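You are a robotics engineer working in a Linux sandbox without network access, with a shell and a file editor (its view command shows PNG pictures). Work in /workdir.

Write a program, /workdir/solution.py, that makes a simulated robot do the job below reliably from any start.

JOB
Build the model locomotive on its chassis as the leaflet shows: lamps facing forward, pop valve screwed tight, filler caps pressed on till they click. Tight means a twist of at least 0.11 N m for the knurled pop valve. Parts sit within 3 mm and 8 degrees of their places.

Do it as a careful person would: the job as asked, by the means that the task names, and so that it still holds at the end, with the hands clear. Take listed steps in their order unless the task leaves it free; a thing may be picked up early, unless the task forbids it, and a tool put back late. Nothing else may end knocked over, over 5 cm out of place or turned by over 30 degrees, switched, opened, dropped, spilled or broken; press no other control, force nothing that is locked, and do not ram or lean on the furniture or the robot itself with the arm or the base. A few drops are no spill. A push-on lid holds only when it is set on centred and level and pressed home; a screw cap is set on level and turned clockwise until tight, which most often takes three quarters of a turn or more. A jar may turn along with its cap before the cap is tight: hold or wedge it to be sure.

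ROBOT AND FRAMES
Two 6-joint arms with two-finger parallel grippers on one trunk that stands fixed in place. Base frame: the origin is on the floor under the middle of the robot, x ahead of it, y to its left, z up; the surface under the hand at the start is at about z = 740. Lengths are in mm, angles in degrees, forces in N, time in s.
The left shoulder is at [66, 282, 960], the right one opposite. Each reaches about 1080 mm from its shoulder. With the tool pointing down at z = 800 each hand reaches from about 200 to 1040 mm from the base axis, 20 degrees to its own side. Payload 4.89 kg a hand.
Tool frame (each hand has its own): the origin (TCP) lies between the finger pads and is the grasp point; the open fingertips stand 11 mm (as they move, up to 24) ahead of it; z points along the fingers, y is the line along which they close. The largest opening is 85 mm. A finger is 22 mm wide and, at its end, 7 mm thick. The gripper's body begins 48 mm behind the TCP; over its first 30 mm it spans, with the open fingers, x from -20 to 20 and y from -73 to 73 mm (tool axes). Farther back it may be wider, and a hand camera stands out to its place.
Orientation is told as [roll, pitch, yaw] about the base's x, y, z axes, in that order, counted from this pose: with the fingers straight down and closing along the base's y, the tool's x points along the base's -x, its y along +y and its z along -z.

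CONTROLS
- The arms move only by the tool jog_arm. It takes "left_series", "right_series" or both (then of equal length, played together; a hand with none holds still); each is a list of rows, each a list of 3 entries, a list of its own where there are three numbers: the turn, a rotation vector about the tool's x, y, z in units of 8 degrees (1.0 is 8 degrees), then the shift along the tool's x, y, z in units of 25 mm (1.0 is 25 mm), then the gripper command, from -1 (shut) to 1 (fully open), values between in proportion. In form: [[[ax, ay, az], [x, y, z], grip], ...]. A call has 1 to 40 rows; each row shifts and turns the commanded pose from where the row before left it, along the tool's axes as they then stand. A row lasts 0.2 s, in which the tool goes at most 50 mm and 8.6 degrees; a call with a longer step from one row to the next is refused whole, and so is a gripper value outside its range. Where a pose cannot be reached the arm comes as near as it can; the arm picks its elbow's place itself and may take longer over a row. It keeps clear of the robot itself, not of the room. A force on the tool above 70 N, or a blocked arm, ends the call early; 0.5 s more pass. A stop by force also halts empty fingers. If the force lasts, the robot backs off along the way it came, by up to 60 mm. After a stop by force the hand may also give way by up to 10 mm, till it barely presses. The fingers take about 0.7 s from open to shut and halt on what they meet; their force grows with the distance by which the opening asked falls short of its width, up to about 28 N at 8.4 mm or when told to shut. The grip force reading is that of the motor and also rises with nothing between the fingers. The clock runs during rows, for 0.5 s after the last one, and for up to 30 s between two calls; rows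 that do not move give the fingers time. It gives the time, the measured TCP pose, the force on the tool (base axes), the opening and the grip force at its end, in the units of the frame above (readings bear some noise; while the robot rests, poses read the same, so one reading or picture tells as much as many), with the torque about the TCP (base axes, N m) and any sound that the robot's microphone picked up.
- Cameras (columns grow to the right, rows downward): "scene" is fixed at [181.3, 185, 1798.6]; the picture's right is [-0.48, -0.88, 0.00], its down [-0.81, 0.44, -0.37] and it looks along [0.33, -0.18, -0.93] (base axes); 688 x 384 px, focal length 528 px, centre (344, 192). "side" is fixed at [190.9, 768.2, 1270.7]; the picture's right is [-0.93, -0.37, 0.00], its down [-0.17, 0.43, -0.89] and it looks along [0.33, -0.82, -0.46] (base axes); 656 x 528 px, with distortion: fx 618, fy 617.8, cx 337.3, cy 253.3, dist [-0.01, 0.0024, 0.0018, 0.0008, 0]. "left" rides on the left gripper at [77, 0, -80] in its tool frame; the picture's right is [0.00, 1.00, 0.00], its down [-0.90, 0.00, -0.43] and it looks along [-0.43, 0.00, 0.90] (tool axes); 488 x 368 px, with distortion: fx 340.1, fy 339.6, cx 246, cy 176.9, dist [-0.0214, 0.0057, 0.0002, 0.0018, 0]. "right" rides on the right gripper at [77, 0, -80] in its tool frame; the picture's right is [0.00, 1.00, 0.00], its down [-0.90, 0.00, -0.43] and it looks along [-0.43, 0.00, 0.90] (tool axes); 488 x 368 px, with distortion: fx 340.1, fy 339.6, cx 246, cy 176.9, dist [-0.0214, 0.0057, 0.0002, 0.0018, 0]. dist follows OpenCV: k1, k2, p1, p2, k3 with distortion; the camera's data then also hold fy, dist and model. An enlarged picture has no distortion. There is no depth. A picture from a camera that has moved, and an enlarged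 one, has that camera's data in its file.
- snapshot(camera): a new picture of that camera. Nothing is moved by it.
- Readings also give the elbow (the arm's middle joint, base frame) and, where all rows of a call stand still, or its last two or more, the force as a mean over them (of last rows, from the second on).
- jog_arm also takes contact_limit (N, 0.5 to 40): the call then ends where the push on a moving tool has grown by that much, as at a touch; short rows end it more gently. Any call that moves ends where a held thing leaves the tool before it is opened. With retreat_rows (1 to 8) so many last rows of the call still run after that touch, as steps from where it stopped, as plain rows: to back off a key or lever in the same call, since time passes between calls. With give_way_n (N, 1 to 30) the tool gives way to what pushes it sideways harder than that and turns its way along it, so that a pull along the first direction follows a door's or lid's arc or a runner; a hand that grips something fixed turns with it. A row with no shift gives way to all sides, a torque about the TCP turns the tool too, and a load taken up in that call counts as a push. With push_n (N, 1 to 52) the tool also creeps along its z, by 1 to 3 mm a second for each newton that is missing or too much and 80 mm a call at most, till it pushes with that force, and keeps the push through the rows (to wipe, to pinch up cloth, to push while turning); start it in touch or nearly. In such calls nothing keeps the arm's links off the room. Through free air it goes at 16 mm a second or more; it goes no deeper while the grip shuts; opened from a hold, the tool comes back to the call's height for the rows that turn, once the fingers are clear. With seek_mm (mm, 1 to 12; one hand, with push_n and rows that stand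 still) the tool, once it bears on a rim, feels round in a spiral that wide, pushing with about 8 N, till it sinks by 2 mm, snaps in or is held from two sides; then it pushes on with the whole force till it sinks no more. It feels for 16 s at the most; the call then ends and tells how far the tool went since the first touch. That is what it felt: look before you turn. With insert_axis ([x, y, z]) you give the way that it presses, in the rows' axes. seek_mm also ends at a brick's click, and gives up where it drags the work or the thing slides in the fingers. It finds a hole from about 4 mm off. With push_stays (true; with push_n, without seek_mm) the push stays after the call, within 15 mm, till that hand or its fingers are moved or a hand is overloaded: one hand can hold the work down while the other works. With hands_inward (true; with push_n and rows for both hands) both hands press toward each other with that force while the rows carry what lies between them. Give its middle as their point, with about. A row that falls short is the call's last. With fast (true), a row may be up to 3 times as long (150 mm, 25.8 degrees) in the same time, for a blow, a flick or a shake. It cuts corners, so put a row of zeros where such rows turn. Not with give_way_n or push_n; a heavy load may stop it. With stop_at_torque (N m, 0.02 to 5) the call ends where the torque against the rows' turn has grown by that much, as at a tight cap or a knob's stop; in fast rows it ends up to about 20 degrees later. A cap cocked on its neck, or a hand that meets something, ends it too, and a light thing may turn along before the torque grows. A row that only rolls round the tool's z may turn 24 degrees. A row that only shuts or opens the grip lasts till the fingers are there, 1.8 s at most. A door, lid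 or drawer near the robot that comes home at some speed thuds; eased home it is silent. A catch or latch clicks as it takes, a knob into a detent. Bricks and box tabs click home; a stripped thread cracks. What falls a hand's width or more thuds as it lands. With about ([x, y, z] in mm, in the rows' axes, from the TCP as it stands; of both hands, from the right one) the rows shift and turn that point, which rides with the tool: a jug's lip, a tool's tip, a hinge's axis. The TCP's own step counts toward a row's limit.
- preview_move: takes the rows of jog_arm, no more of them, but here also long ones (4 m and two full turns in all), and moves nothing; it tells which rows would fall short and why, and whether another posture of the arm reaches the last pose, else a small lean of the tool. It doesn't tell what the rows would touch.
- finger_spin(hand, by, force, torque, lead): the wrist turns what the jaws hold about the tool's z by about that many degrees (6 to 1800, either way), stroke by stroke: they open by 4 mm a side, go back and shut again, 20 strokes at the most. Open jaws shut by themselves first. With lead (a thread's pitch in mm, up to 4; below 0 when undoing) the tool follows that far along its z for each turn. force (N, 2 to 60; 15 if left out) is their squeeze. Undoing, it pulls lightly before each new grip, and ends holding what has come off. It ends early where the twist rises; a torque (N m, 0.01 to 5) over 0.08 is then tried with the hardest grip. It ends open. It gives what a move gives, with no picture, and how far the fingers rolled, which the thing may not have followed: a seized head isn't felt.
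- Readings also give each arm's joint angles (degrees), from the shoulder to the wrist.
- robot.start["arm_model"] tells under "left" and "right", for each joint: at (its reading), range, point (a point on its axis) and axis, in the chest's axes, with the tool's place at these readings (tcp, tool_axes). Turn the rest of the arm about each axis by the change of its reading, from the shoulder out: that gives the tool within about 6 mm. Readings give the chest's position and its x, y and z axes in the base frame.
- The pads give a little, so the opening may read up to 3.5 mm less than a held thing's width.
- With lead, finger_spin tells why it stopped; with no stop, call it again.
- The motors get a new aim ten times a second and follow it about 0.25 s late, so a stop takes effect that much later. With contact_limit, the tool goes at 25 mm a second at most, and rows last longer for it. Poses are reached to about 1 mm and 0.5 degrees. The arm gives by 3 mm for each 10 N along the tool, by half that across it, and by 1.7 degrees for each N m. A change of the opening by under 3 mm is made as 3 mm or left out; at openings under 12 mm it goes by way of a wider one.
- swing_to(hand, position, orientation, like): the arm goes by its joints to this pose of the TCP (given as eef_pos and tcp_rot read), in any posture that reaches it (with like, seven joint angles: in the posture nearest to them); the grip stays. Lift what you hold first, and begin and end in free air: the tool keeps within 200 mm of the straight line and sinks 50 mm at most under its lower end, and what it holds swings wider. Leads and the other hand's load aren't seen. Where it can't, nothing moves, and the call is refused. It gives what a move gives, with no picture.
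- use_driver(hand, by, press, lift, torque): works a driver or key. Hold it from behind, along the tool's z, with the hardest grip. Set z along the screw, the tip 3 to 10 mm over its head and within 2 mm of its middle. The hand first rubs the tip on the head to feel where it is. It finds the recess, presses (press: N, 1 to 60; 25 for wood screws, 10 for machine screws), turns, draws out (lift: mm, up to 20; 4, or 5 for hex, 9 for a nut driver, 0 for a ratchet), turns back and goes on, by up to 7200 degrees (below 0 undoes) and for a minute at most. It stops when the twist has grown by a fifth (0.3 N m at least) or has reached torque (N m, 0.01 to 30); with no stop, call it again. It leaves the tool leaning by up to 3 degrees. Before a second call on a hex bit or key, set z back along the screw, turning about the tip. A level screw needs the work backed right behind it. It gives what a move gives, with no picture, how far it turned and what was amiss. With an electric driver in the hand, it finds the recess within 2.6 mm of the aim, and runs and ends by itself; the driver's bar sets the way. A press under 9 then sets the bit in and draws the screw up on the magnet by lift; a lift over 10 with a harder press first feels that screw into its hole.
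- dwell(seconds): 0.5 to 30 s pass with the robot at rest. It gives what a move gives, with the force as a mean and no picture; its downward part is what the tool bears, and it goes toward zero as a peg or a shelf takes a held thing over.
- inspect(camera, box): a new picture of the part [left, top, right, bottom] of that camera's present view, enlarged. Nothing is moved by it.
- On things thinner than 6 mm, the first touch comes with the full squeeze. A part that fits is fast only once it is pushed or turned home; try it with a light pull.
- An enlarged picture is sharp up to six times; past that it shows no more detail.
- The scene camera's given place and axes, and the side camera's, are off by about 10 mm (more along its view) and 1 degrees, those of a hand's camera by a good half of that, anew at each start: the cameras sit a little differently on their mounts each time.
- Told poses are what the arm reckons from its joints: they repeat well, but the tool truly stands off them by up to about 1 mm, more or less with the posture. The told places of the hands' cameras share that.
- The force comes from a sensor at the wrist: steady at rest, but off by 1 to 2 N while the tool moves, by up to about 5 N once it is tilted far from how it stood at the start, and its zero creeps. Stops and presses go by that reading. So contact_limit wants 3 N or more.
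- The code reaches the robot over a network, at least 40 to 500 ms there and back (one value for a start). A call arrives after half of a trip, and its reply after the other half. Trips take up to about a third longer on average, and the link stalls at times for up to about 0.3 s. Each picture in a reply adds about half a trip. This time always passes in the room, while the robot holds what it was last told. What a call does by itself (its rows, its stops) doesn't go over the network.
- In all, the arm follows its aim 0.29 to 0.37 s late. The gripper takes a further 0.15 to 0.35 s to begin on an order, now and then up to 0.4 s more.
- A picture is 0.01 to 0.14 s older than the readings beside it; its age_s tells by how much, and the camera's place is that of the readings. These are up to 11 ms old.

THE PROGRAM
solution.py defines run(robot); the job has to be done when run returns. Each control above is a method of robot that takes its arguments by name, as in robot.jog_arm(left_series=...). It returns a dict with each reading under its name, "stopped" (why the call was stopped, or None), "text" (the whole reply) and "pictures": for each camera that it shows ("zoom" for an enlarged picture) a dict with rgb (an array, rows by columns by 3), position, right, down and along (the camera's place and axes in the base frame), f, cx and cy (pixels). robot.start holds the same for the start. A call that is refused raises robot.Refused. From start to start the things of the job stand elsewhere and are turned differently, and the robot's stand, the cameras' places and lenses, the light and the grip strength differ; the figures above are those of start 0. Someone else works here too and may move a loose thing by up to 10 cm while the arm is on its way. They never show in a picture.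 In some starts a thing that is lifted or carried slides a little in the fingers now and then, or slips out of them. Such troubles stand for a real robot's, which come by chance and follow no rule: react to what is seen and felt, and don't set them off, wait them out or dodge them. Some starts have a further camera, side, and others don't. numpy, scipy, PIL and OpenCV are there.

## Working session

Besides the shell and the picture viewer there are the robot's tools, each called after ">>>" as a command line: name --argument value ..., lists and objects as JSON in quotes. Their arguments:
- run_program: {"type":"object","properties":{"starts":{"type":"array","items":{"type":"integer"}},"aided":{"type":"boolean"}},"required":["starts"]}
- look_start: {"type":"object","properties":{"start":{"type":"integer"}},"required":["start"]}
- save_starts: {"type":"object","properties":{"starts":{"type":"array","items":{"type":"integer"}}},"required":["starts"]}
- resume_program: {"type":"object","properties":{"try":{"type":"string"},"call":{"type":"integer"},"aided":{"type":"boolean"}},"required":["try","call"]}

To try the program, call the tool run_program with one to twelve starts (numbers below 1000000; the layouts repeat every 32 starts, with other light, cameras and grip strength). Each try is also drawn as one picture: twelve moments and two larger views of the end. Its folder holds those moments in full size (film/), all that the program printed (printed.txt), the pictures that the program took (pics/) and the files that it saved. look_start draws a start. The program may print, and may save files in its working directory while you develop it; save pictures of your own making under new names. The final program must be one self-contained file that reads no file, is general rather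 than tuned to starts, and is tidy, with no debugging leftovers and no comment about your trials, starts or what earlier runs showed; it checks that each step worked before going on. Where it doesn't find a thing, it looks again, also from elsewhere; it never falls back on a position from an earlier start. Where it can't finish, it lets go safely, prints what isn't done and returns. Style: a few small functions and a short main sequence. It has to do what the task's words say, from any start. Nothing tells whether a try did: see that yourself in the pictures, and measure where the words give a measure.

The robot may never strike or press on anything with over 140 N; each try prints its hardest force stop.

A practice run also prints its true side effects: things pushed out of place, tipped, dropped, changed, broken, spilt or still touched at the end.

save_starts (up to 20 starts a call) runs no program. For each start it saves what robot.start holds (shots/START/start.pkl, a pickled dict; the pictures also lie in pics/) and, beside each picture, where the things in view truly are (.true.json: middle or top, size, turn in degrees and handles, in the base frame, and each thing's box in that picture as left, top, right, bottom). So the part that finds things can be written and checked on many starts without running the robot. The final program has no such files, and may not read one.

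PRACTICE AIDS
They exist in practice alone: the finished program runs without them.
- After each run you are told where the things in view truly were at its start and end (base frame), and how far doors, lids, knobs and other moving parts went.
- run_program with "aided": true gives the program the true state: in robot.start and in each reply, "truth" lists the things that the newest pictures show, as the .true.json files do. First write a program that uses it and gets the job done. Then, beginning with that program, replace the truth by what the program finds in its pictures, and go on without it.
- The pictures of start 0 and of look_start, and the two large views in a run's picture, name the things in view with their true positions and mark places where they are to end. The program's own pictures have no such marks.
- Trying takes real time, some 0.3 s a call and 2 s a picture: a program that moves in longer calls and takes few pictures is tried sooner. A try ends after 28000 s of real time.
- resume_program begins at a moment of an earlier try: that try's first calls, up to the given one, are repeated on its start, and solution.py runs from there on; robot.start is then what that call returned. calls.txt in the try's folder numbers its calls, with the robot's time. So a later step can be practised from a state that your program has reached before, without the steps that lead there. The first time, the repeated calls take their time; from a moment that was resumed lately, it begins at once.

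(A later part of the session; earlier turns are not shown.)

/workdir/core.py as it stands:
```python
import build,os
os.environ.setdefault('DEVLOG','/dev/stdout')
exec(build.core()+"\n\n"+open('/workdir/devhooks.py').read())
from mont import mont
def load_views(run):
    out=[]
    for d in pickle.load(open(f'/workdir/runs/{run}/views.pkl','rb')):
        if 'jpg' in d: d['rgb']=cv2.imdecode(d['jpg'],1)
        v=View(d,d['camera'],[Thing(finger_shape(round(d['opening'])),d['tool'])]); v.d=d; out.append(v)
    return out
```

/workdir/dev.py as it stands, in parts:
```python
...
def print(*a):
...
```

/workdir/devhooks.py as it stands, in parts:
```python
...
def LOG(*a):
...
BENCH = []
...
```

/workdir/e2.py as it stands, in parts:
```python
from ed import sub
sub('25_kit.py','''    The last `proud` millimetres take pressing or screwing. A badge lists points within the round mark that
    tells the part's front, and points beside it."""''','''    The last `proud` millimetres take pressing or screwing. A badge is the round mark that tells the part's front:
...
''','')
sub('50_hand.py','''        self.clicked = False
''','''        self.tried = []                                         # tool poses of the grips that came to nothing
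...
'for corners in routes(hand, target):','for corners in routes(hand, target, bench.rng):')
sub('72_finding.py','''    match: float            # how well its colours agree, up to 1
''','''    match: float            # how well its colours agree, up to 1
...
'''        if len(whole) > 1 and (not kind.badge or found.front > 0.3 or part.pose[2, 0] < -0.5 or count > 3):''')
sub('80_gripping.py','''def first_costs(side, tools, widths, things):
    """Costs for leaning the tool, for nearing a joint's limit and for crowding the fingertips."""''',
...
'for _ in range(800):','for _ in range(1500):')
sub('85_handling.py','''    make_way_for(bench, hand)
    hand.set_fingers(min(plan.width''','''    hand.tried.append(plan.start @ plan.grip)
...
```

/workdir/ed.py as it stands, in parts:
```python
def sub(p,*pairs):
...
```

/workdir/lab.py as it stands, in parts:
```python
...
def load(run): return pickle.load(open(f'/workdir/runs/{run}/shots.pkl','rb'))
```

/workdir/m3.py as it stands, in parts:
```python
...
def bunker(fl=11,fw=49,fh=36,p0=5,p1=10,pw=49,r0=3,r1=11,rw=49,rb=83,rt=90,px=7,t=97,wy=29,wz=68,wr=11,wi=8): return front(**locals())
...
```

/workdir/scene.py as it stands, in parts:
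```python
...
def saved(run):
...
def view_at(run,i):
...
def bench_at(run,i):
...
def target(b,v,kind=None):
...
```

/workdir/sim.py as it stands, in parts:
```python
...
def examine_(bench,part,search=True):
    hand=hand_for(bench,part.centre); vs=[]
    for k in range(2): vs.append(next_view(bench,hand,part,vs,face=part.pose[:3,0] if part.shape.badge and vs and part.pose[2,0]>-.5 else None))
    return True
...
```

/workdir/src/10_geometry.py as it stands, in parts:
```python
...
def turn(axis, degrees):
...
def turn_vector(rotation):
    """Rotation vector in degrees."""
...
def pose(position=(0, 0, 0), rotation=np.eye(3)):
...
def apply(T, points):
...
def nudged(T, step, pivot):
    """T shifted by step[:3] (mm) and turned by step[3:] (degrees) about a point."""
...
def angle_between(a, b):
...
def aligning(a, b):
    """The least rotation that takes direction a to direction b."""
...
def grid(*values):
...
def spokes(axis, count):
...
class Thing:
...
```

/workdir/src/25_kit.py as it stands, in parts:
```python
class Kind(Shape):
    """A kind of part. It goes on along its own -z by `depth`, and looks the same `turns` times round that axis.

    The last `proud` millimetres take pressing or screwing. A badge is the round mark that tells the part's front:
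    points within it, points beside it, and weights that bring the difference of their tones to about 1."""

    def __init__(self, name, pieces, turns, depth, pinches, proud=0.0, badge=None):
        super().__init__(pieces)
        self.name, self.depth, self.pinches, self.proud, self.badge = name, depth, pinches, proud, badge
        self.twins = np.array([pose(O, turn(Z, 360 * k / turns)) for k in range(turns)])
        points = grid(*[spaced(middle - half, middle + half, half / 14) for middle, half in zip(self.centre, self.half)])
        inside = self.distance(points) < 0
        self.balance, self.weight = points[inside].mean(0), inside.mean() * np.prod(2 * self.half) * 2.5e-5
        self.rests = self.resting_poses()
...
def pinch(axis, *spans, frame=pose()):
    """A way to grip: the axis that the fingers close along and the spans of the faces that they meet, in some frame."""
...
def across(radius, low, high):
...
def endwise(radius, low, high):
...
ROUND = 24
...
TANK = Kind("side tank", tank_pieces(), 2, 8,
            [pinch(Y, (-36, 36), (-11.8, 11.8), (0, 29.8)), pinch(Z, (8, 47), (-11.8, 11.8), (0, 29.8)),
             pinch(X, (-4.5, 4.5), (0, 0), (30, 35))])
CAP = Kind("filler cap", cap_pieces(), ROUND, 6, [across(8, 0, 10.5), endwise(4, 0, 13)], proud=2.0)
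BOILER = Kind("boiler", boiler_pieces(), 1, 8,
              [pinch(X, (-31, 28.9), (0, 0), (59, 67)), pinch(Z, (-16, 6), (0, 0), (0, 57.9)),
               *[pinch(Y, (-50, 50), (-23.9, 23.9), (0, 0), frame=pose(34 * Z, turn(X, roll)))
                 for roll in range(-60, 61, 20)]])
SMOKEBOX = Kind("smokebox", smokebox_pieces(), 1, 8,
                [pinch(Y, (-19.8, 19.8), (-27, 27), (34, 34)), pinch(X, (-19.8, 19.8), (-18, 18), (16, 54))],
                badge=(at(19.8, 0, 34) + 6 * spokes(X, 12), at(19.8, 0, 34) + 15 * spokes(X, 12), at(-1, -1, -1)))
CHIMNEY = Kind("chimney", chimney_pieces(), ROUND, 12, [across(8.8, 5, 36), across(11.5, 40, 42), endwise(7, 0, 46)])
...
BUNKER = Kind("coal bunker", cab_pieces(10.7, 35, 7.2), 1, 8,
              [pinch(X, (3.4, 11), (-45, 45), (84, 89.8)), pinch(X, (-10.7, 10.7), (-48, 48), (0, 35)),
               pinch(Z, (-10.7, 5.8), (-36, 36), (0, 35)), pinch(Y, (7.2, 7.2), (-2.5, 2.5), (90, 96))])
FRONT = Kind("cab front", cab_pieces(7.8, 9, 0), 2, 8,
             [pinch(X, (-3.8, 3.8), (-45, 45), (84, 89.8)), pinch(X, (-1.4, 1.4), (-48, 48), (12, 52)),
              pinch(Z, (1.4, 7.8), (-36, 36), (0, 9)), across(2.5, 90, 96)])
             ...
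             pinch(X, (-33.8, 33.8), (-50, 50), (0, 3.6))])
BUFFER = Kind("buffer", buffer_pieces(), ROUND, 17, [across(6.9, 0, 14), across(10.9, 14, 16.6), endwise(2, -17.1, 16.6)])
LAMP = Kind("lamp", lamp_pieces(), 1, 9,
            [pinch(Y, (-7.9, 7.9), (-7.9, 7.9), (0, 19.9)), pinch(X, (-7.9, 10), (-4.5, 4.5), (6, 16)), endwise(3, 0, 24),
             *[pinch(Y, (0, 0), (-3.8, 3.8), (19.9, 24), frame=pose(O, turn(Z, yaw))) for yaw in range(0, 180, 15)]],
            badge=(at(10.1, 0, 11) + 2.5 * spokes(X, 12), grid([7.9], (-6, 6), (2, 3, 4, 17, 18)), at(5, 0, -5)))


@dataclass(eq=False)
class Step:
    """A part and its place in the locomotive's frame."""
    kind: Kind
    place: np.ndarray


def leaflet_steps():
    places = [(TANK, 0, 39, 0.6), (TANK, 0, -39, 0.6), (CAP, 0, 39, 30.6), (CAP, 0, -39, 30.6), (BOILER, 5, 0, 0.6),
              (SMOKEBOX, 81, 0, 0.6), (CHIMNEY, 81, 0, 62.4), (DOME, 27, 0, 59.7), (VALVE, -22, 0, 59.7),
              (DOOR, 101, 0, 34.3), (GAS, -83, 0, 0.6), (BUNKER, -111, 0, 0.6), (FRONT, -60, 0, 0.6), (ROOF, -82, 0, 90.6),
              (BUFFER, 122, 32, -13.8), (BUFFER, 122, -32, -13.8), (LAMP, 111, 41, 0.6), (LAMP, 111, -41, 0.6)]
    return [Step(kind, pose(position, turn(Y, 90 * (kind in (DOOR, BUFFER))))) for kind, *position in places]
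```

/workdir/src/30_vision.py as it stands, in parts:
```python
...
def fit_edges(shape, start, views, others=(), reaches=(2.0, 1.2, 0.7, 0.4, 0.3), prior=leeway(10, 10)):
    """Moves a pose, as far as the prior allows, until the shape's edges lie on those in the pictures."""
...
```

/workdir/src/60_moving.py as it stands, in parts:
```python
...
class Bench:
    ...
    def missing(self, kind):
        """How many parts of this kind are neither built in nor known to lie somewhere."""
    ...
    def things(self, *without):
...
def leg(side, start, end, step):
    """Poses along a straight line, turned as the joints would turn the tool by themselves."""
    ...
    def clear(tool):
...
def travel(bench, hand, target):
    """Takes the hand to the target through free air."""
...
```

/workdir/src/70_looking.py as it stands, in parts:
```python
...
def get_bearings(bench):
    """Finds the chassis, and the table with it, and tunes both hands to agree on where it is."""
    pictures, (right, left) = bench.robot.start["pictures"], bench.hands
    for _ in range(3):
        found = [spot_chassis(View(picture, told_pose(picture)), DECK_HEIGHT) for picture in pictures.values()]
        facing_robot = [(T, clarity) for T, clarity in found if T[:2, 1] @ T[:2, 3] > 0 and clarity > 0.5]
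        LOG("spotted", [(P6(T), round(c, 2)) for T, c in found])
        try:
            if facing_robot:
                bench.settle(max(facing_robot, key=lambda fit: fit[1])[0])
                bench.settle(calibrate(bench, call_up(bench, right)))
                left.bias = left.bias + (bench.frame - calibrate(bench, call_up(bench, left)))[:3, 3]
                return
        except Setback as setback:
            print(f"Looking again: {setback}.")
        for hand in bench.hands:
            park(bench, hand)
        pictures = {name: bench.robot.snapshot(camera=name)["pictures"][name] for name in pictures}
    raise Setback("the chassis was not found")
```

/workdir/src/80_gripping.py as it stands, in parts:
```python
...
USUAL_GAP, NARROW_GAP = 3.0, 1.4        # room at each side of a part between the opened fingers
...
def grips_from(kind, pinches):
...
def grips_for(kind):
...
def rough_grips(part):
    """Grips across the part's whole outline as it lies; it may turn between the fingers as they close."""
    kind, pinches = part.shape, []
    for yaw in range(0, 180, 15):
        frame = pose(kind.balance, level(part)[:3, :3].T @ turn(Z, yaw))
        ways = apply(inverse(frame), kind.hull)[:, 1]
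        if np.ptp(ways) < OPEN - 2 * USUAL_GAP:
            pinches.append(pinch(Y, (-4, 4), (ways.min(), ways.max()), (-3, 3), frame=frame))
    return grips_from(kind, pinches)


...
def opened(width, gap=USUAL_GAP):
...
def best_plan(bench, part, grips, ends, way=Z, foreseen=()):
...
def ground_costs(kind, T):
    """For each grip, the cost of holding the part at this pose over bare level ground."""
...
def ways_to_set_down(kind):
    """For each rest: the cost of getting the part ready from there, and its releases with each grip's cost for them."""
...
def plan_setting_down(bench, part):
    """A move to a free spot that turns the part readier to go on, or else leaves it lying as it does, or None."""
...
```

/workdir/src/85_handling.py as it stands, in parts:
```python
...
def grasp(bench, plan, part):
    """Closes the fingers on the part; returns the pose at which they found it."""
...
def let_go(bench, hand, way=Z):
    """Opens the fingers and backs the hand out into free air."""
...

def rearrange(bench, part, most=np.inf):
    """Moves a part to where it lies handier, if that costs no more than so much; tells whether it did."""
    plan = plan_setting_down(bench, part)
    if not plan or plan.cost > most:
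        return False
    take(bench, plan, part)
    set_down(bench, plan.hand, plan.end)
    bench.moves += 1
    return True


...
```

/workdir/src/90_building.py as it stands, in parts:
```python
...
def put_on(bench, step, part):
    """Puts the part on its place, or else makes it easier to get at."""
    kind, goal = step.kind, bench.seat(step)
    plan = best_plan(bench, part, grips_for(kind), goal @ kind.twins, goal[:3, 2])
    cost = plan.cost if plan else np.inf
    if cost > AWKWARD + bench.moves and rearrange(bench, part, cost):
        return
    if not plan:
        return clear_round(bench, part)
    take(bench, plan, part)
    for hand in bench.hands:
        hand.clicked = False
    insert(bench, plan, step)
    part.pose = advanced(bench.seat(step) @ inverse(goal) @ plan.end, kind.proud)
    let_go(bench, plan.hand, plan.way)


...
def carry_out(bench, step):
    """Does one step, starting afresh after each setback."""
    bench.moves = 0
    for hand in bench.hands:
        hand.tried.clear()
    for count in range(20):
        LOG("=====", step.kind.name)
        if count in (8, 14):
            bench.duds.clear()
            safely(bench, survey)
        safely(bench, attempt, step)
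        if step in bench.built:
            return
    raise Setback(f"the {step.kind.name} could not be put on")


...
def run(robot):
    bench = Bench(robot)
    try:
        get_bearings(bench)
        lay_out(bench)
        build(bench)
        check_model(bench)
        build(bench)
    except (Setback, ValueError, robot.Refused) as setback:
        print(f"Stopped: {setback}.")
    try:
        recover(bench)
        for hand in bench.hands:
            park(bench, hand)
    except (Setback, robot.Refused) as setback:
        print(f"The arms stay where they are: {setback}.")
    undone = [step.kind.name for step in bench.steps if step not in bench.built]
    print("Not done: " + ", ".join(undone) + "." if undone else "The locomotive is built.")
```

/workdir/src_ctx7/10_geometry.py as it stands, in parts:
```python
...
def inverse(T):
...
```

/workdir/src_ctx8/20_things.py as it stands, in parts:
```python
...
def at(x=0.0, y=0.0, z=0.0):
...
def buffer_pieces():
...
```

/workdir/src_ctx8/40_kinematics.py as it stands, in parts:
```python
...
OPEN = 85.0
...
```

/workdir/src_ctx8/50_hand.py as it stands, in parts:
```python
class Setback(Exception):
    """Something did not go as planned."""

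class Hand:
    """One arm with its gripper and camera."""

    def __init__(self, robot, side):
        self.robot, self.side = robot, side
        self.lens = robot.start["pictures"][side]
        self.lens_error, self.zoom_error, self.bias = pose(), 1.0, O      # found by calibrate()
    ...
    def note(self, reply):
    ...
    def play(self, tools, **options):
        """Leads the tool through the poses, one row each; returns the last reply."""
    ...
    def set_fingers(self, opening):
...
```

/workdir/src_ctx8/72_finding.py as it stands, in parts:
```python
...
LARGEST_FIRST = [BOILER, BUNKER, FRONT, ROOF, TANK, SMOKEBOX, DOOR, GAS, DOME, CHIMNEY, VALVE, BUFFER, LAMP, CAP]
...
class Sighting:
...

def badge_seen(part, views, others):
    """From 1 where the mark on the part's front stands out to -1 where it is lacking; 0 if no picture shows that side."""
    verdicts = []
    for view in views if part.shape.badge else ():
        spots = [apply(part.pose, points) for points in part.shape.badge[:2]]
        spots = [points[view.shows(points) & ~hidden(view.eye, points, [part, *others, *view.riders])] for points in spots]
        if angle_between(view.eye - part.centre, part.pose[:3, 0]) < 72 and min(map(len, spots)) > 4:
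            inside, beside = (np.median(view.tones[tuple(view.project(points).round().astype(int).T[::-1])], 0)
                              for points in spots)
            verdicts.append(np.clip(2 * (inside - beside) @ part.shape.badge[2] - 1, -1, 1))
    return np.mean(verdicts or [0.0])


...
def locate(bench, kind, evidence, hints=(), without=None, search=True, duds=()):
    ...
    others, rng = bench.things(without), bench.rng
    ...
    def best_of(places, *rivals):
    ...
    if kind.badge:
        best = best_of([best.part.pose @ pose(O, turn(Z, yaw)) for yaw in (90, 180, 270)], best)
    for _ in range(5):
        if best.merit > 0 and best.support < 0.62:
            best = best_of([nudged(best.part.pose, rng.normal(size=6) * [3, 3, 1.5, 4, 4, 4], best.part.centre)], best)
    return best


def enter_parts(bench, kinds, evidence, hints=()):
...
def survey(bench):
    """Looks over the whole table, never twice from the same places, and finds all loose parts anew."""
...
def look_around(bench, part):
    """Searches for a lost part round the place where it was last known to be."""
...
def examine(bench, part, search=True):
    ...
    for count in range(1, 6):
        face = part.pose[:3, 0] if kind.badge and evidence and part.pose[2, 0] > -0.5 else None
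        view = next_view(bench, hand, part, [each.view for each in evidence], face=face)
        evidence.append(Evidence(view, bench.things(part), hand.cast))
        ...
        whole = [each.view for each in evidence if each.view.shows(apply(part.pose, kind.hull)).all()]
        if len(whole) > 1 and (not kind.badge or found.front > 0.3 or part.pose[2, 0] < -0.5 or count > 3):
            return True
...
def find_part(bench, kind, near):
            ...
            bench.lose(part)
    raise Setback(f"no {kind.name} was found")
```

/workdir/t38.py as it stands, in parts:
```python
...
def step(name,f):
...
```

```bash
cd /workdir; export OMP_NUM_THREADS=1 OPENBLAS_NUM_THREADS=1 DEVLOG=/tmp/x.log; cp -r src src_ctx9; cat > t40.py <<'E'
from core import *
for kind in LARGEST_FIRST:
    print(kind.name, 'w %.2f'%kind.weight)
    for rest,(left,ways) in zip(kind.rests,ways_to_set_down(kind)):
        print('    up',rest[2,:3].round(2),'h %.1f'%apply(rest,kind.balance)[2],'left %.1f'%left,'take %.1f'%(grips_for(kind).holds+ground_costs(kind,rest)).min(), len(ways))
E
time python3 t40.py
```

```text
boiler w 5.45
    up [0.   0.93 0.36] h 22.9 left 4.0 take 2.4 11
    up [ 0.   -0.93  0.36] h 22.9 left 4.0 take 2.4 11
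    up [ 0.    1.   -0.07] h 24.1 left 7.4 take 1.5 10
    up [ 0.   -1.   -0.09] h 24.1 left 7.4 take 1.5 10
    up [ 0.    0.87 -0.49] h 25.5 left 7.8 take 2.5 8
    up [0. 0. 1.] h 31.3 left 0.0 take 1.5 7
    up [ 0.09  0.   -1.  ] h 39.2 left 7.6 take 1.5 7
    up [-1.  0.  0.] h 54.6 left 3.8 take 1.8 3
    up [1. 0. 0.] h 55.0 left 3.8 take 1.8 3
coal bunker w 2.34
    up [-1.  0.  0.] h 9.2 left 6.6 take 1.1 14
    up [1. 0. 0.] h 12.3 left 30.0 take inf 14
    up [0. 0. 1.] h 27.9 left 0.0 take 0.9 7
    up [ 0. -1.  0.] h 48.9 left 3.6 take 1.4 4
    up [0. 1. 0.] h 48.9 left 3.6 take 1.4 4
cab front w 1.13
    up [ 1.    0.   -0.05] h 6.4 left 8.8 take 1.5 15
    up [0. 0. 1.] h 37.0 left 0.0 take 1.0 5
    up [0. 1. 0.] h 48.9 left 3.6 take 1.3 5
cab roof w 0.78
    up [0. 0. 1.] h 3.5 left 0.0 take 0.8 15
    up [ 0.  0. -1.] h 12.4 left 8.2 take 1.0 15
    up [1. 0. 0.] h 33.8 left 3.7 take 1.1 0
    up [ 0. -1.  0.] h 52.2 left 3.7 take 1.0 0
side tank w 1.68
    up [0. 1. 0.] h 11.8 left 6.7 take 1.4 13
    up [0. 0. 1.] h 14.9 left 0.0 take 0.9 9
    up [-0.   0.6 -0.8] h 19.0 left 7.3 take 1.4 7
    up [ 0.  0. -1.] h 21.1 left 6.9 take 0.9 7
    up [1. 0. 0.] h 47.8 left 3.5 take 1.1 3
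smokebox w 2.49
    up [-1.  0.  0.] h 19.9 left 3.3 take 0.9 10
    up [1. 0. 0.] h 19.9 left 3.3 take 0.9 10
    up [0.   0.92 0.39] h 26.1 left 2.7 take 0.9 9
    up [ 0.   -0.92  0.39] h 26.1 left 2.7 take 0.9 9
    up [ 0.    1.   -0.04] h 27.1 left 3.4 take 0.9 8
    up [-0.   -1.   -0.04] h 27.1 left 3.4 take 0.9 8
    up [-0.    0.88 -0.48] h 28.1 left 4.3 take 0.9 7
    up [-0.   -0.88 -0.48] h 28.1 left 4.3 take 0.9 6
    up [0. 0. 1.] h 31.6 left 0.0 take 0.9 3
    up [ 0.  0. -1.] h 42.4 left 6.1 take 0.9 0
smokebox door w 0.47
    up [ 0.64  0.   -0.77] h 18.3 left 3.8 take 1.1 4
    up [ 0.  0. -1.] h 18.4 left 5.0 take 0.9 3
    up [0.8 0.  0.6] h 19.2 left 0.0 take 1.8 4
    up [0. 0. 1.] h 20.3 left 3.0 take 1.3 3
gas tank w 0.36
    up [1. 0. 0.] h 11.1 left 4.1 take 1.0 8
    up [0. 0. 1.] h 19.5 left 0.0 take 0.7 3
    up [ 0.  0. -1.] h 25.5 left 7.3 take 0.7 3
dome w 0.39
    up [0. 0. 1.] h 13.3 left 0.0 take 1.1 5
    up [1. 0. 0.] h 14.1 left 4.1 take 1.0 7
chimney w 0.31
    up [ 1.    0.   -0.01] h 11.7 left 3.9 take 0.9 7
    up [ 0.  0. -1.] h 22.7 left 7.8 take 1.6 3
    up [0. 0. 1.] h 23.4 left 0.0 take 1.9 3
pop valve w 0.12
    up [0. 0. 1.] h 9.7 left 0.0 take 1.6 5
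    up [1. 0. 0.] h 9.8 left 5.4 take 1.0 6
    up [ 0.  0. -1.] h 18.1 left 9.1 take 1.1 3
buffer w 0.09
    up [0.97 0.   0.23] h 8.7 left 0.0 take 1.8 7
    up [ 0.  0. -1.] h 11.0 left 4.2 take 1.1 5
    up [0. 0. 1.] h 22.7 left 4.7 take 2.1 3
lamp w 0.13
    up [ 0. -1.  0.] h 7.9 left 4.4 take 1.2 8
    up [0. 1. 0.] h 7.9 left 4.4 take 1.2 8
    up [1. 0. 0.] h 8.4 left 3.8 take 0.8 8
    up [-1.  0.  0.] h 9.6 left 3.5 take 0.8 7
    up [0. 0. 1.] h 10.3 left 0.0 take 0.8 7
    up [-0.8 -0.6  0. ] h 10.7 left 5.6 take 1.3 4
    up [-0.79  0.62 -0.  ] h 10.7 left 5.8 take 1.3 4
    up [ 0.71  0.   -0.71] h 12.7 left 6.1 take 0.8 0
    up [ 0.  0. -1.] h 13.7 left 6.5 take 0.8 3
filler cap w 0.06
    up [0. 0. 1.] h 6.1 left 0.0 take 1.7 5
    up [ 0.  0. -1.] h 6.9 left 12.0 take 1.3 7
    up [1. 0. 0.] h 7.9 left 5.9 take 1.3 4
    up [ 0.66  0.   -0.75] h 8.5 left 9.8 take 1.4 3
real	0m12.660s
user	0m11.669s
sys	0m0.961s
```

```bash
cd /workdir; export OMP_NUM_THREADS=1 OPENBLAS_NUM_THREADS=1 DEVLOG=/tmp/x.log; cat > e1.py <<'E'
from ed import sub
sub('25_kit.py',
'''class Kind(Shape):
    """A kind of part. It goes on along its own -z by `depth`, and looks the same `turns` times round that axis.

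    The last `proud` millimetres take pressing or screwing. A badge is the round mark that tells the part's front:
    points within it, points beside it, and weights that bring the difference of their tones to about 1."""
''','''@dataclass
class Badge:
    """The round mark that tells one side of a part from those that look much like it."""
    facing: np.ndarray
    inside: np.ndarray      # points within the mark
    beside: np.ndarray      # points next to it
    weights: np.ndarray     # bring the difference of their tones to about 1
    mixups: list            # motions that put those other sides in its place


class Kind(Shape):
    """A kind of part. It goes on along its own -z by `depth`, and looks the same `turns` times round that axis.

    The last `proud` millimetres take pressing or screwing."""
''',
'''             pinch(X, (-4.5, 4.5), (0, 0), (30, 35))])''',
'''             pinch(X, (-4.5, 4.5), (0, 0), (30, 35))],
            badge=Badge(Z, 36 * Z + 3.4 * spokes(Z, 12), grid((-15, -11, 11, 15), (-6, 0, 6), [29.8]), at(2.4, -2.4, 0),
                        [pose(29.8 * Z, turn(X, 180))]))''',
'''                badge=(at(19.8, 0, 34) + 6 * spokes(X, 12), at(19.8, 0, 34) + 15 * spokes(X, 12), at(-1, -1, -1)))''',
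'''                badge=Badge(X, at(19.8, 0, 34) + 6 * spokes(X, 12), at(19.8, 0, 34) + 15 * spokes(X, 12), at(-1, -1, -1),
                            [pose(O, turn(Z, 180))]))''',
'''            badge=(at(10.1, 0, 11) + 2.5 * spokes(X, 12), grid([7.9], (-6, 6), (2, 3, 4, 17, 18)), at(5, 0, -5)))''',
'''            badge=Badge(X, at(10.1, 0, 11) + 2.5 * spokes(X, 12), grid([7.9], (-6, 6), (2, 3, 4, 17, 18)), at(5, 0, -5),
                        [pose(O, turn(Z, yaw)) for yaw in (90, 180, 270)]))''',
'''BUFFER = Kind("buffer", buffer_pieces(), ROUND, 17, [across(6.9, 0, 14), across(10.9, 14, 16.6), endwise(2, -17.1, 16.6)])''',
'''BUFFER = Kind("buffer", buffer_pieces(), ROUND, 17,
              [across(6.9, 0, 14), across(10.9, 14, 16.6), across(3.9, -16, 0), endwise(2, -17.1, 16.6)])''')
sub('72_finding.py',
'''    """From 1 where the mark on the part's front stands out to -1 where it is lacking; 0 if no picture shows that side."""
    verdicts = []
    for view in views if part.shape.badge else ():
        spots = [apply(part.pose, points) for points in part.shape.badge[:2]]
''','''    """From 1 where the part's badge stands out to -1 where it is lacking; 0 if no picture shows that side."""
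    verdicts, badge = [], part.shape.badge
    for view in views if badge else ():
        spots = [apply(part.pose, points) for points in (badge.inside, badge.beside)]
''',
'''angle_between(view.eye - part.centre, part.pose[:3, 0]) < 72''','''angle_between(view.eye - part.centre, badge_side(part)) < 72''',
'''@ part.shape.badge[2] - 1''','''@ badge.weights - 1''',
'''def badge_seen(''','''def badge_side(part):
    """The direction that the part's badge faces; straight down if it has none."""
    return part.pose[:3, :3] @ part.shape.badge.facing if part.shape.badge else -Z


def badge_seen(''',
'''best_of([best.part.pose @ pose(O, turn(Z, yaw)) for yaw in (90, 180, 270)], best)''','''best_of(best.part.pose @ kind.badge.mixups, best)''',
'''        face = part.pose[:3, 0] if kind.badge and evidence and part.pose[2, 0] > -0.5 else None
''','''        face = badge_side(part) if evidence and -0.5 < badge_side(part)[2] < 0.9 else None
''',
'''(not kind.badge or found.front > 0.3 or part.pose[2, 0] < -0.5 or count > 3)''','''(found.front > 0.3 or badge_side(part)[2] < -0.5 or count > 3)''',
'''    for _ in range(5):
        while bench.lost:
            look_around(bench, bench.lost.pop())
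        if bench.missing(kind):
            survey(bench)
''','''    for count in range(8):
        while bench.lost:
            look_around(bench, bench.lost.pop())
        if count == 4:
            bench.duds.clear()
        if bench.missing(kind):
            survey(bench)
''',
'''    raise Setback(f"no {kind.name} was found")''','''    raise DeadEnd(f"no {kind.name} was found")''')
sub('50_hand.py','''class Hand:''','''class DeadEnd(Exception):
    """The job cannot be finished."""


class Hand:''')
sub('70_looking.py','''    raise Setback("the chassis was not found")''','''    raise DeadEnd("the chassis was not found")''')
sub('80_gripping.py','''    if not plan:
        plan = best_plan(bench, part, rough_grips(part), ends)''','''    if not plan and kind.radius < OPEN / 2:
        plan = best_plan(bench, part, rough_grips(part), ends)''',
'''        ways = apply(inverse(frame), kind.hull)[:, 1]
        if np.ptp(ways) < OPEN - 2 * USUAL_GAP:
            pinches.append(pinch(Y, (-4, 4), (ways.min(), ways.max()), (-3, 3), frame=frame))''',
'''        ways = apply(inverse(frame), kind.hull)[:, 1]
        pinches.append(pinch(Y, (-4, 4), (ways.min(), ways.max()), (-3, 3), frame=frame))''',
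'''    if not plan and kind.radius < OPEN / 2:''','''    if not plan and kind.radius < OPEN / 2 - USUAL_GAP:''',
'''"""Grips across the part's whole outline''','''"""Grips across a small part's whole outline''')
sub('85_handling.py','''def rearrange(''','''def tip_up(bench, bunker):
    """Stands up the bunker that lies on its face, rolling it over its lower edge by its top stub; tells whether it did."""
    edge, rise = apply(bunker.pose, BUNKER.hull[:, 0].min() * X), turn_vector(aligning(bunker.pose[:3, 2], Z))
    arc = [nudged(bunker.pose, np.r_[O, share * rise], edge) for share in np.linspace(0, 1, 31)]
    grips = grips_from(BUNKER, BUNKER.pinches[-1:])
    plan = best_plan(bench, bunker, replace(grips, levers=0 * grips.levers), arc[-1:])
    if plan:
        correction = grasp(bench, plan, bunker) @ inverse(plan.start)
        plan.hand.play([correction @ T @ plan.grip for T in arc])
        bunker.pose = correction @ plan.end
        let_go(bench, plan.hand)
    return bool(plan)


def rearrange(''',
'''    plan = plan_setting_down(bench, part)
    if not plan or plan.cost > most:''','''    if part.shape is BUNKER and part.pose[2, 0] > 0.9:
        return tip_up(bench, part)
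    plan = plan_setting_down(bench, part)
    if not plan or plan.cost > most:''')
sub('90_building.py','''    raise Setback(f"the {step.kind.name} could not be put on")''','''    raise DeadEnd(f"the {step.kind.name} could not be put on")''',
'''    except (Setback, ValueError, robot.Refused) as setback:
        print(f"Stopped: {setback}.")
''','''    except Exception as trouble:
        print(f"Stopped: {trouble}.")
        LOG("STOPPED", traceback.format_exc())
''')
E
python3 e1.py; cat ed.py; sed -i 's/face=part.pose\[:3,0\] if part.shape.badge and vs and part.pose\[2,0\]>-.5 else None/face=badge_side(part) if vs and -.5<badge_side(part)[2]<.9 else None/' sim.py
cat > t41.py <<'E'
from core import *
exec(open('scene.py').read())
print([(k.name,round(k.radius,1)) for k in LARGEST_FIRST])
import sys
for run in sys.argv[1:]:
    D=saved(run); out=[]
    for i,d in enumerate(D):
        if d['by']!='overlook' and 'examine' in d['by']:
            v=view_at(run,i); b=bench_at(run,i); t=target(b,v)
            if t.shape is TANK:
                T=fit_edges(TANK,t.pose,[v],b.things(t)); o=b.things(t)
                out.append((i,round(float(T[2,2]),1),round(float(badge_seen(Thing(TANK,T),[v],o)),2),round(float(badge_seen(Thing(TANK,T@TANK.badge.mixups[0]),[v],o)),2)))
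    print(run,out)
E
python3 t41.py 023_start45 023_start35 023_start36 022_start11 022_start12 022_start0
```

```text
def sub(p,*pairs):
    p='/workdir/src/'+p; s=open(p).read()
    for a,b in zip(pairs[::2],pairs[1::2]):
        assert s.count(a)==1,(p,a,s.count(a)); s=s.replace(a,b)
    open(p,'w').write(s)
[('boiler', np.float64(61.1)), ('coal bunker', np.float64(69.7)), ('cab front', np.float64(69.3)), ('cab roof', np.float64(62.7)), ('side tank', np.float64(52.4)), ('smokebox', np.float64(43.7)), ('smokebox door', np.float64(24.4)), ('gas tank', np.float64(25.1)), ('dome', np.float64(20.9)), ('chimney', np.float64(26.0)), ('pop valve', np.float64(17.1)), ('buffer', np.float64(20.1)), ('lamp', np.float64(17.0)), ('filler cap', np.float64(10.3))]
023_start45 [(44, 1.0, 1.0, 0.0), (45, 1.0, 1.0, 0.0), (49, 1.0, 1.0, 0.0), (50, 1.0, 1.0, 0.0), (51, 1.0, 1.0, 0.0), (52, 1.0, 1.0, 0.0), (55, -0.0, 0.0, 0.0), (56, -0.0, 0.0, 0.0), (67, 1.0, -1.0, 0.0), (68, 1.0, -0.94, 0.0), (74, -0.0, 0.0, 0.0), (75, -0.0, -0.27, 0.0), (83, 1.0, 1.0, 0.0), (84, 1.0, 0.46, 0.0)]
023_start35 [(56, 1.0, 1.0, 0.0), (57, 1.0, 1.0, 0.0), (61, 1.0, 0.84, 0.0), (62, 1.0, 0.9, 0.0), (63, 1.0, 1.0, 0.0), (64, 1.0, 1.0, 0.0), (68, 1.0, 1.0, 0.0), (69, 1.0, 1.0, 0.0)]
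023_start36 [(50, 1.0, 1.0, 0.0), (51, 1.0, 1.0, 0.0), (55, 1.0, 1.0, 0.0), (56, 1.0, 0.05, 0.0), (57, 1.0, 1.0, 0.0), (58, 1.0, 1.0, 0.0), (62, 1.0, 0.51, 0.0), (63, 1.0, 1.0, 0.0)]
022_start11 [(44, 1.0, 1.0, 0.0), (45, 1.0, 1.0, 0.0), (49, 1.0, 0.82, 0.0), (50, 1.0, 0.97, 0.0), (51, 1.0, 1.0, 0.0), (52, 1.0, 1.0, 0.0), (56, 1.0, 0.48, 0.0), (57, 1.0, 1.0, 0.0)]
022_start12 [(50, 1.0, 0.31, 0.0), (51, 1.0, 1.0, 0.0), (55, 1.0, 1.0, 0.0), (56, 1.0, -0.32, 0.0), (57, 1.0, 1.0, 0.0), (58, 1.0, 1.0, 0.0), (70, 1.0, 0.79, 0.0), (71, 1.0, 1.0, 0.0), (75, 1.0, 1.0, 0.0), (76, 1.0, 1.0, 0.0)]
022_start0 [(44, 1.0, 1.0, 0.0), (45, 1.0, 1.0, 0.0), (49, 1.0, 1.0, 0.0), (50, 1.0, 1.0, 0.0), (51, 1.0, 1.0, 0.0), (52, 1.0, 0.75, 0.0), (56, 1.0, 0.4, 0.0), (57, 1.0, 1.0, 0.0)]
```

```bash
cd /workdir; export OMP_NUM_THREADS=1 OPENBLAS_NUM_THREADS=1 DEVLOG=/tmp/x.log; S=0.7 C=4 python3 vw.py 022_start12 50 51 56 70
```

```text
(no output)
```

View /workdir/v/a.png

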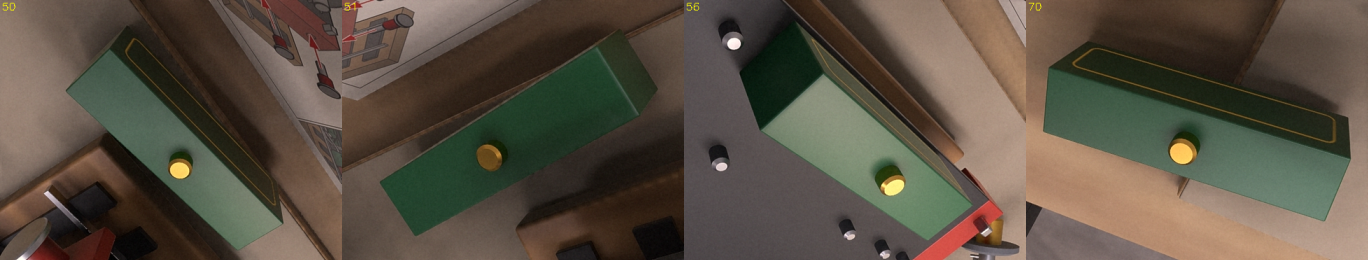

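```bash
cd /workdir; export OMP_NUM_THREADS=1 OPENBLAS_NUM_THREADS=1 DEVLOG=/tmp/x.log; sed -i 's/at(2.4, -2.4, 0)/at(2, 0, -2)/' src/25_kit.py; python3 t41.py 023_start45 023_start36 022_start11 022_start12 | cut -c1-420; ls *.py | tr '\n' ' '; ls dev* ; cat core.py
```

```text
[('boiler', np.float64(61.1)), ('coal bunker', np.float64(69.7)), ('cab front', np.float64(69.3)), ('cab roof', np.float64(62.7)), ('side tank', np.float64(52.4)), ('smokebox', np.float64(43.7)), ('smokebox door', np.float64(24.4)), ('gas tank', np.float64(25.1)), ('dome', np.float64(20.9)), ('chimney', np.float64(26.0)), ('pop valve', np.float64(17.1)), ('buffer', np.float64(20.1)), ('lamp', np.float64(17.0)), ('fil
023_start45 [(44, 1.0, 1.0, 0.0), (45, 1.0, 1.0, 0.0), (49, 1.0, 1.0, 0.0), (50, 1.0, 1.0, 0.0), (51, 1.0, 1.0, 0.0), (52, 1.0, 1.0, 0.0), (55, -0.0, 0.0, 0.0), (56, -0.0, 0.0, 0.0), (67, 1.0, -1.0, 0.0), (68, 1.0, -0.98, 0.0), (74, -0.0, 0.0, 0.0), (75, -0.0, 0.25, 0.0), (83, 1.0, 1.0, 0.0), (84, 1.0, 1.0, 0.0)]
023_start36 [(50, 1.0, 1.0, 0.0), (51, 1.0, 1.0, 0.0), (55, 1.0, 1.0, 0.0), (56, 1.0, 1.0, 0.0), (57, 1.0, 1.0, 0.0), (58, 1.0, 1.0, 0.0), (62, 1.0, 1.0, 0.0), (63, 1.0, 1.0, 0.0)]
022_start11 [(44, 1.0, 1.0, 0.0), (45, 1.0, 1.0, 0.0), (49, 1.0, 1.0, 0.0), (50, 1.0, 1.0, 0.0), (51, 1.0, 1.0, 0.0), (52, 1.0, 1.0, 0.0), (56, 1.0, 1.0, 0.0), (57, 1.0, 1.0, 0.0)]
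022_start12 [(50, 1.0, 1.0, 0.0), (51, 1.0, 1.0, 0.0), (55, 1.0, 1.0, 0.0), (56, 1.0, 0.65, 0.0), (57, 1.0, 1.0, 0.0), (58, 1.0, 1.0, 0.0), (70, 1.0, 1.0, 0.0), (71, 1.0, 1.0, 0.0), (75, 1.0, 1.0, 0.0), (76, 1.0, 1.0, 0.0)]
build.py core.py dev.py devhooks.py e1.py e2.py ed.py exp1.py exp2.py exp3.py lab.py m2.py m3.py m4.py m5.py m_ch.py mock.py mont.py scene.py sim.py solution.py t1.py t10.py t11.py t12.py t13.py t14.py t15.py t16.py t17.py t18.py t19.py t2.py t20.py t21.py t22.py t23.py t24.py t25.py t26.py t27.py t28.py t29.py t3.py t30.py t31.py t32.py t33.py t34.py t35.py t36.py t37.py t38.py t4.py t40.py t41.py t5.py t6.py t7.py t8.py t9.py tri.py truth.py vf.py vw.py x_pull.py dev.py
devhooks.py
import build,os
os.environ.setdefault('DEVLOG','/dev/stdout')
exec(build.core()+"\n\n"+open('/workdir/devhooks.py').read())
from mont import mont
def load_views(run):
    out=[]
    for d in pickle.load(open(f'/workdir/runs/{run}/views.pkl','rb')):
        if 'jpg' in d: d['rgb']=cv2.imdecode(d['jpg'],1)
        v=View(d,d['camera'],[Thing(finger_shape(round(d['opening'])),d['tool'])]); v.d=d; out.append(v)
    return out
```

```bash
cd /workdir; for d in runs/01[4-9]* runs/02*; do r=$(basename $d); [ -f $d/log.txt ] && ./L $r 2>/dev/null | grep -B3 -E "SETBACK the .* has left" | grep -vE "^--" | cut -c1-130 | awk -v r=$r '{a[NR%4]=$0} /SETBACK the .* has left/{print r, a[(NR-2)%4]; print "      ", a[(NR-1)%4]; print "      ", $0}'; done | cut -c1-170
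```

```text
017_start13 381#283 gripped boiler opening 59.6 of 59.9 miss [0.05 -0.02 0.11 0.17 0.02 -0.29] F [-1.2 -0.1 0.7]
       385#286 < jog_arm {} {'stopped': 'stopped in row 22 (left hand): the held thing left the tool; the commanded pose is now the measu
       385#286 SETBACK the boiler has left the fingers
018_start13 799#171 weight side tank 1.68 [-0.2 0.3 -0.9]
       801#173 < jog_arm {} {'stopped': 'stopped in row 8 (left hand): the held thing left the tool; the commanded pose is now the measur
       801#173 SETBACK the side tank has left the fingers 
018_start13 830#204 weight side tank 1.68 [-0.1 0.4 -1.4]
       832#206 < jog_arm {} {'stopped': 'stopped in row 5 (left hand): the held thing left the tool; the commanded pose is now the measur
       832#206 SETBACK the side tank has left the fingers 
018_start13 1251#528 weight pop valve 0.12 [1.7 1.1 2.9]
       1254#530 < jog_arm {} {'stopped': 'stopped in row 9 (left hand): the held thing left the tool; the commanded pose is now the measu
       1254#530 SETBACK the pop valve has left the fingers 
019_start5 991#489 weight pop valve 0.12 [1.7 -0.6 -1.8]
       992#491 < jog_arm {} {'stopped': 'stopped in row 1 (left hand): the held thing left the tool; the commanded pose is now the measur
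       992#491 SETBACK the pop valve has left the fingers 
019_start6 873#288 weight filler cap 0.06 [0.4 -0.9 -0.8]
       874#290 < jog_arm {} {'stopped': 'stopped in row 4 (left hand): the held thing left the tool; the commanded pose is now the measur
       874#290 SETBACK the filler cap has left the fingers 
019_start6 1153#521 weight pop valve 0.12 [0.1 0.2 -0.2]
       1155#523 < jog_arm {} {'stopped': 'stopped in row 5 (right hand): the held thing left the tool; the commanded pose is now the meas
       1155#523 SETBACK the pop valve has left the fingers 
019_start6 1669#930 weight buffer 0.09 [0.2 0.3 0. ]
       1671#932 < jog_arm {} {'stopped': 'stopped in row 5 (right hand): the held thing left the tool; the commanded pose is now the meas
       1671#932 SETBACK the buffer has left the fingers 
022_start11 1023#423 weight pop valve 0.12 [-0.3 1.3 -0.5]
       1026#425 < jog_arm {} {'stopped': 'stopped in row 20 (left hand): the held thing left the tool; the commanded pose is now the meas
       1026#425 SETBACK the pop valve has left the fingers 
022_start11 1523#819 weight lamp 0.13 [1.1 -0.5 -1. ]
       1525#821 < jog_arm {} {'stopped': 'stopped in row 7 (right hand): the held thing left the tool; the commanded pose is now the meas
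       1525#821 SETBACK the lamp has left the fingers 
022_start12 753#173 weight side tank 1.68 [-0.7 0.6 -1.4]
       755#175 < jog_arm {} {'stopped': 'stopped in row 5 (left hand): the held thing left the tool; the commanded pose is now the measur
       755#175 SETBACK the side tank has left the fingers 
022_start12 974#339 weight boiler 5.45 [0.1 -0.3 -3.7]
       978#341 < jog_arm {} {'stopped': 'stopped in row 12 (left hand): the held thing left the tool; the commanded pose is now the measu
       978#341 SETBACK the boiler has left the fingers 
023_start37 552#341 weight smokebox 2.49 [0.2 -0.7 -1.9]
       554#343 < jog_arm {} {'stopped': 'stopped in row 6 (right hand): the held thing left the tool; the commanded pose is now the measu
       554#343 SETBACK the smokebox has left the fingers 
023_start37 993#650 weight gas tank 0.36 [0.7 -0.6 -0.6]
       996#652 < jog_arm {} {'stopped': 'stopped in row 7 (right hand): the held thing left the tool; the commanded pose is now the measu
       996#652 SETBACK the gas tank has left the fingers 
023_start38 936#628 last look 155 0.65 64 [0. -0.03 0.06] [-0.29 0.24 -0.01]
       937#631 gripped buffer opening 34.4 of 36.11 miss [0.64 -0.59 -2.33 -0.23 0.1 0.06] F [0.7 -1. 7.6]
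       939#632 SETBACK the buffer has left the fingers 
023_start42 919#576 weight gas tank 0.36 [1.3 -0.4 -1.5]
       922#578 < jog_arm {} {'stopped': 'stopped in row 8 (right hand): the held thing left the tool; the commanded pose is now the measu
       922#578 SETBACK the gas tank has left the fingers 
023_start42 1001#641 weight gas tank 0.36 [2.2 0.5 -1.1]
       1004#643 < jog_arm {} {'stopped': 'stopped in row 6 (right hand): the held thing left the tool; the commanded pose is now the meas
       1004#643 SETBACK the gas tank has left the fingers 
023_start45 656#415 weight boiler 5.45 [1.1 0.3 -5.2]
       660#417 < jog_arm {} {'stopped': 'stopped in row 21 (left hand): the held thing left the tool; the commanded pose is now the measu
       660#417 SETBACK the boiler has left the fingers 
```

```bash
cd /workdir; export OMP_NUM_THREADS=1 OPENBLAS_NUM_THREADS=1 DEVLOG=/tmp/x.log; cat > x_stress.py <<'E'
# practice only: lets parts fall in mid-carry, to exercise the recovery
_follow = follow; DROPS = {}; SRNG = []
def follow(hand, route):
    b = BENCH[0]
    if not SRNG: SRNG.append(np.random.default_rng(int(abs(b.robot.start["left_eef_pos"][0]) * 10 + abs(b.robot.start["pictures"]["left"]["rgb"][5, 5].sum()))))
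    if hand.load:
        kind = hand.load[0].shape; key = kind.name, len(b.built)
        if key not in DROPS:
            DROPS[key] = 1
            if SRNG[0].random() < (0.9 if kind in (BUNKER, FRONT) else 0.45):
                tools = []
                for start, end in route: tools += leg(hand.side, start, end, 22.0) + [end]
                k = int(SRNG[0].integers(1, min(len(tools), 22) + 1))
                hand.play(tools[:k]); load, hand.load = hand.load, None
                LOG("TESTDROP", kind.name, k, "of", len(tools), apply(inverse(b.frame), load[0].centre).round())
                hand.set_fingers(opened(hand.opening, 4)); hand.note(b.robot.dwell(seconds=0.7)); hand.set_fingers(0); hand.load = load
                if hand.holds: return _follow(hand, [(hand.pose, route[-1][1])]) if 0 else travel(b, hand, route[-1][1])
                raise Setback(f"the {kind.name} has left the fingers")
    _follow(hand, route)
def build(bench):
    for step in bench.steps:
        if step not in bench.built and step not in DROPS:
            try: carry_out(bench, step)
            except DeadEnd as e:
                LOG("DEADEND", e); DROPS[step] = 1
                if step.kind in (TANK, BOILER, SMOKEBOX): raise
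E
python3 build.py x_stress.py; sed -i 's/SETBACK|seek/SETBACK|TESTDROP|DEADEND|STOPPED|seek/' S
```

```text
2304 lines
```

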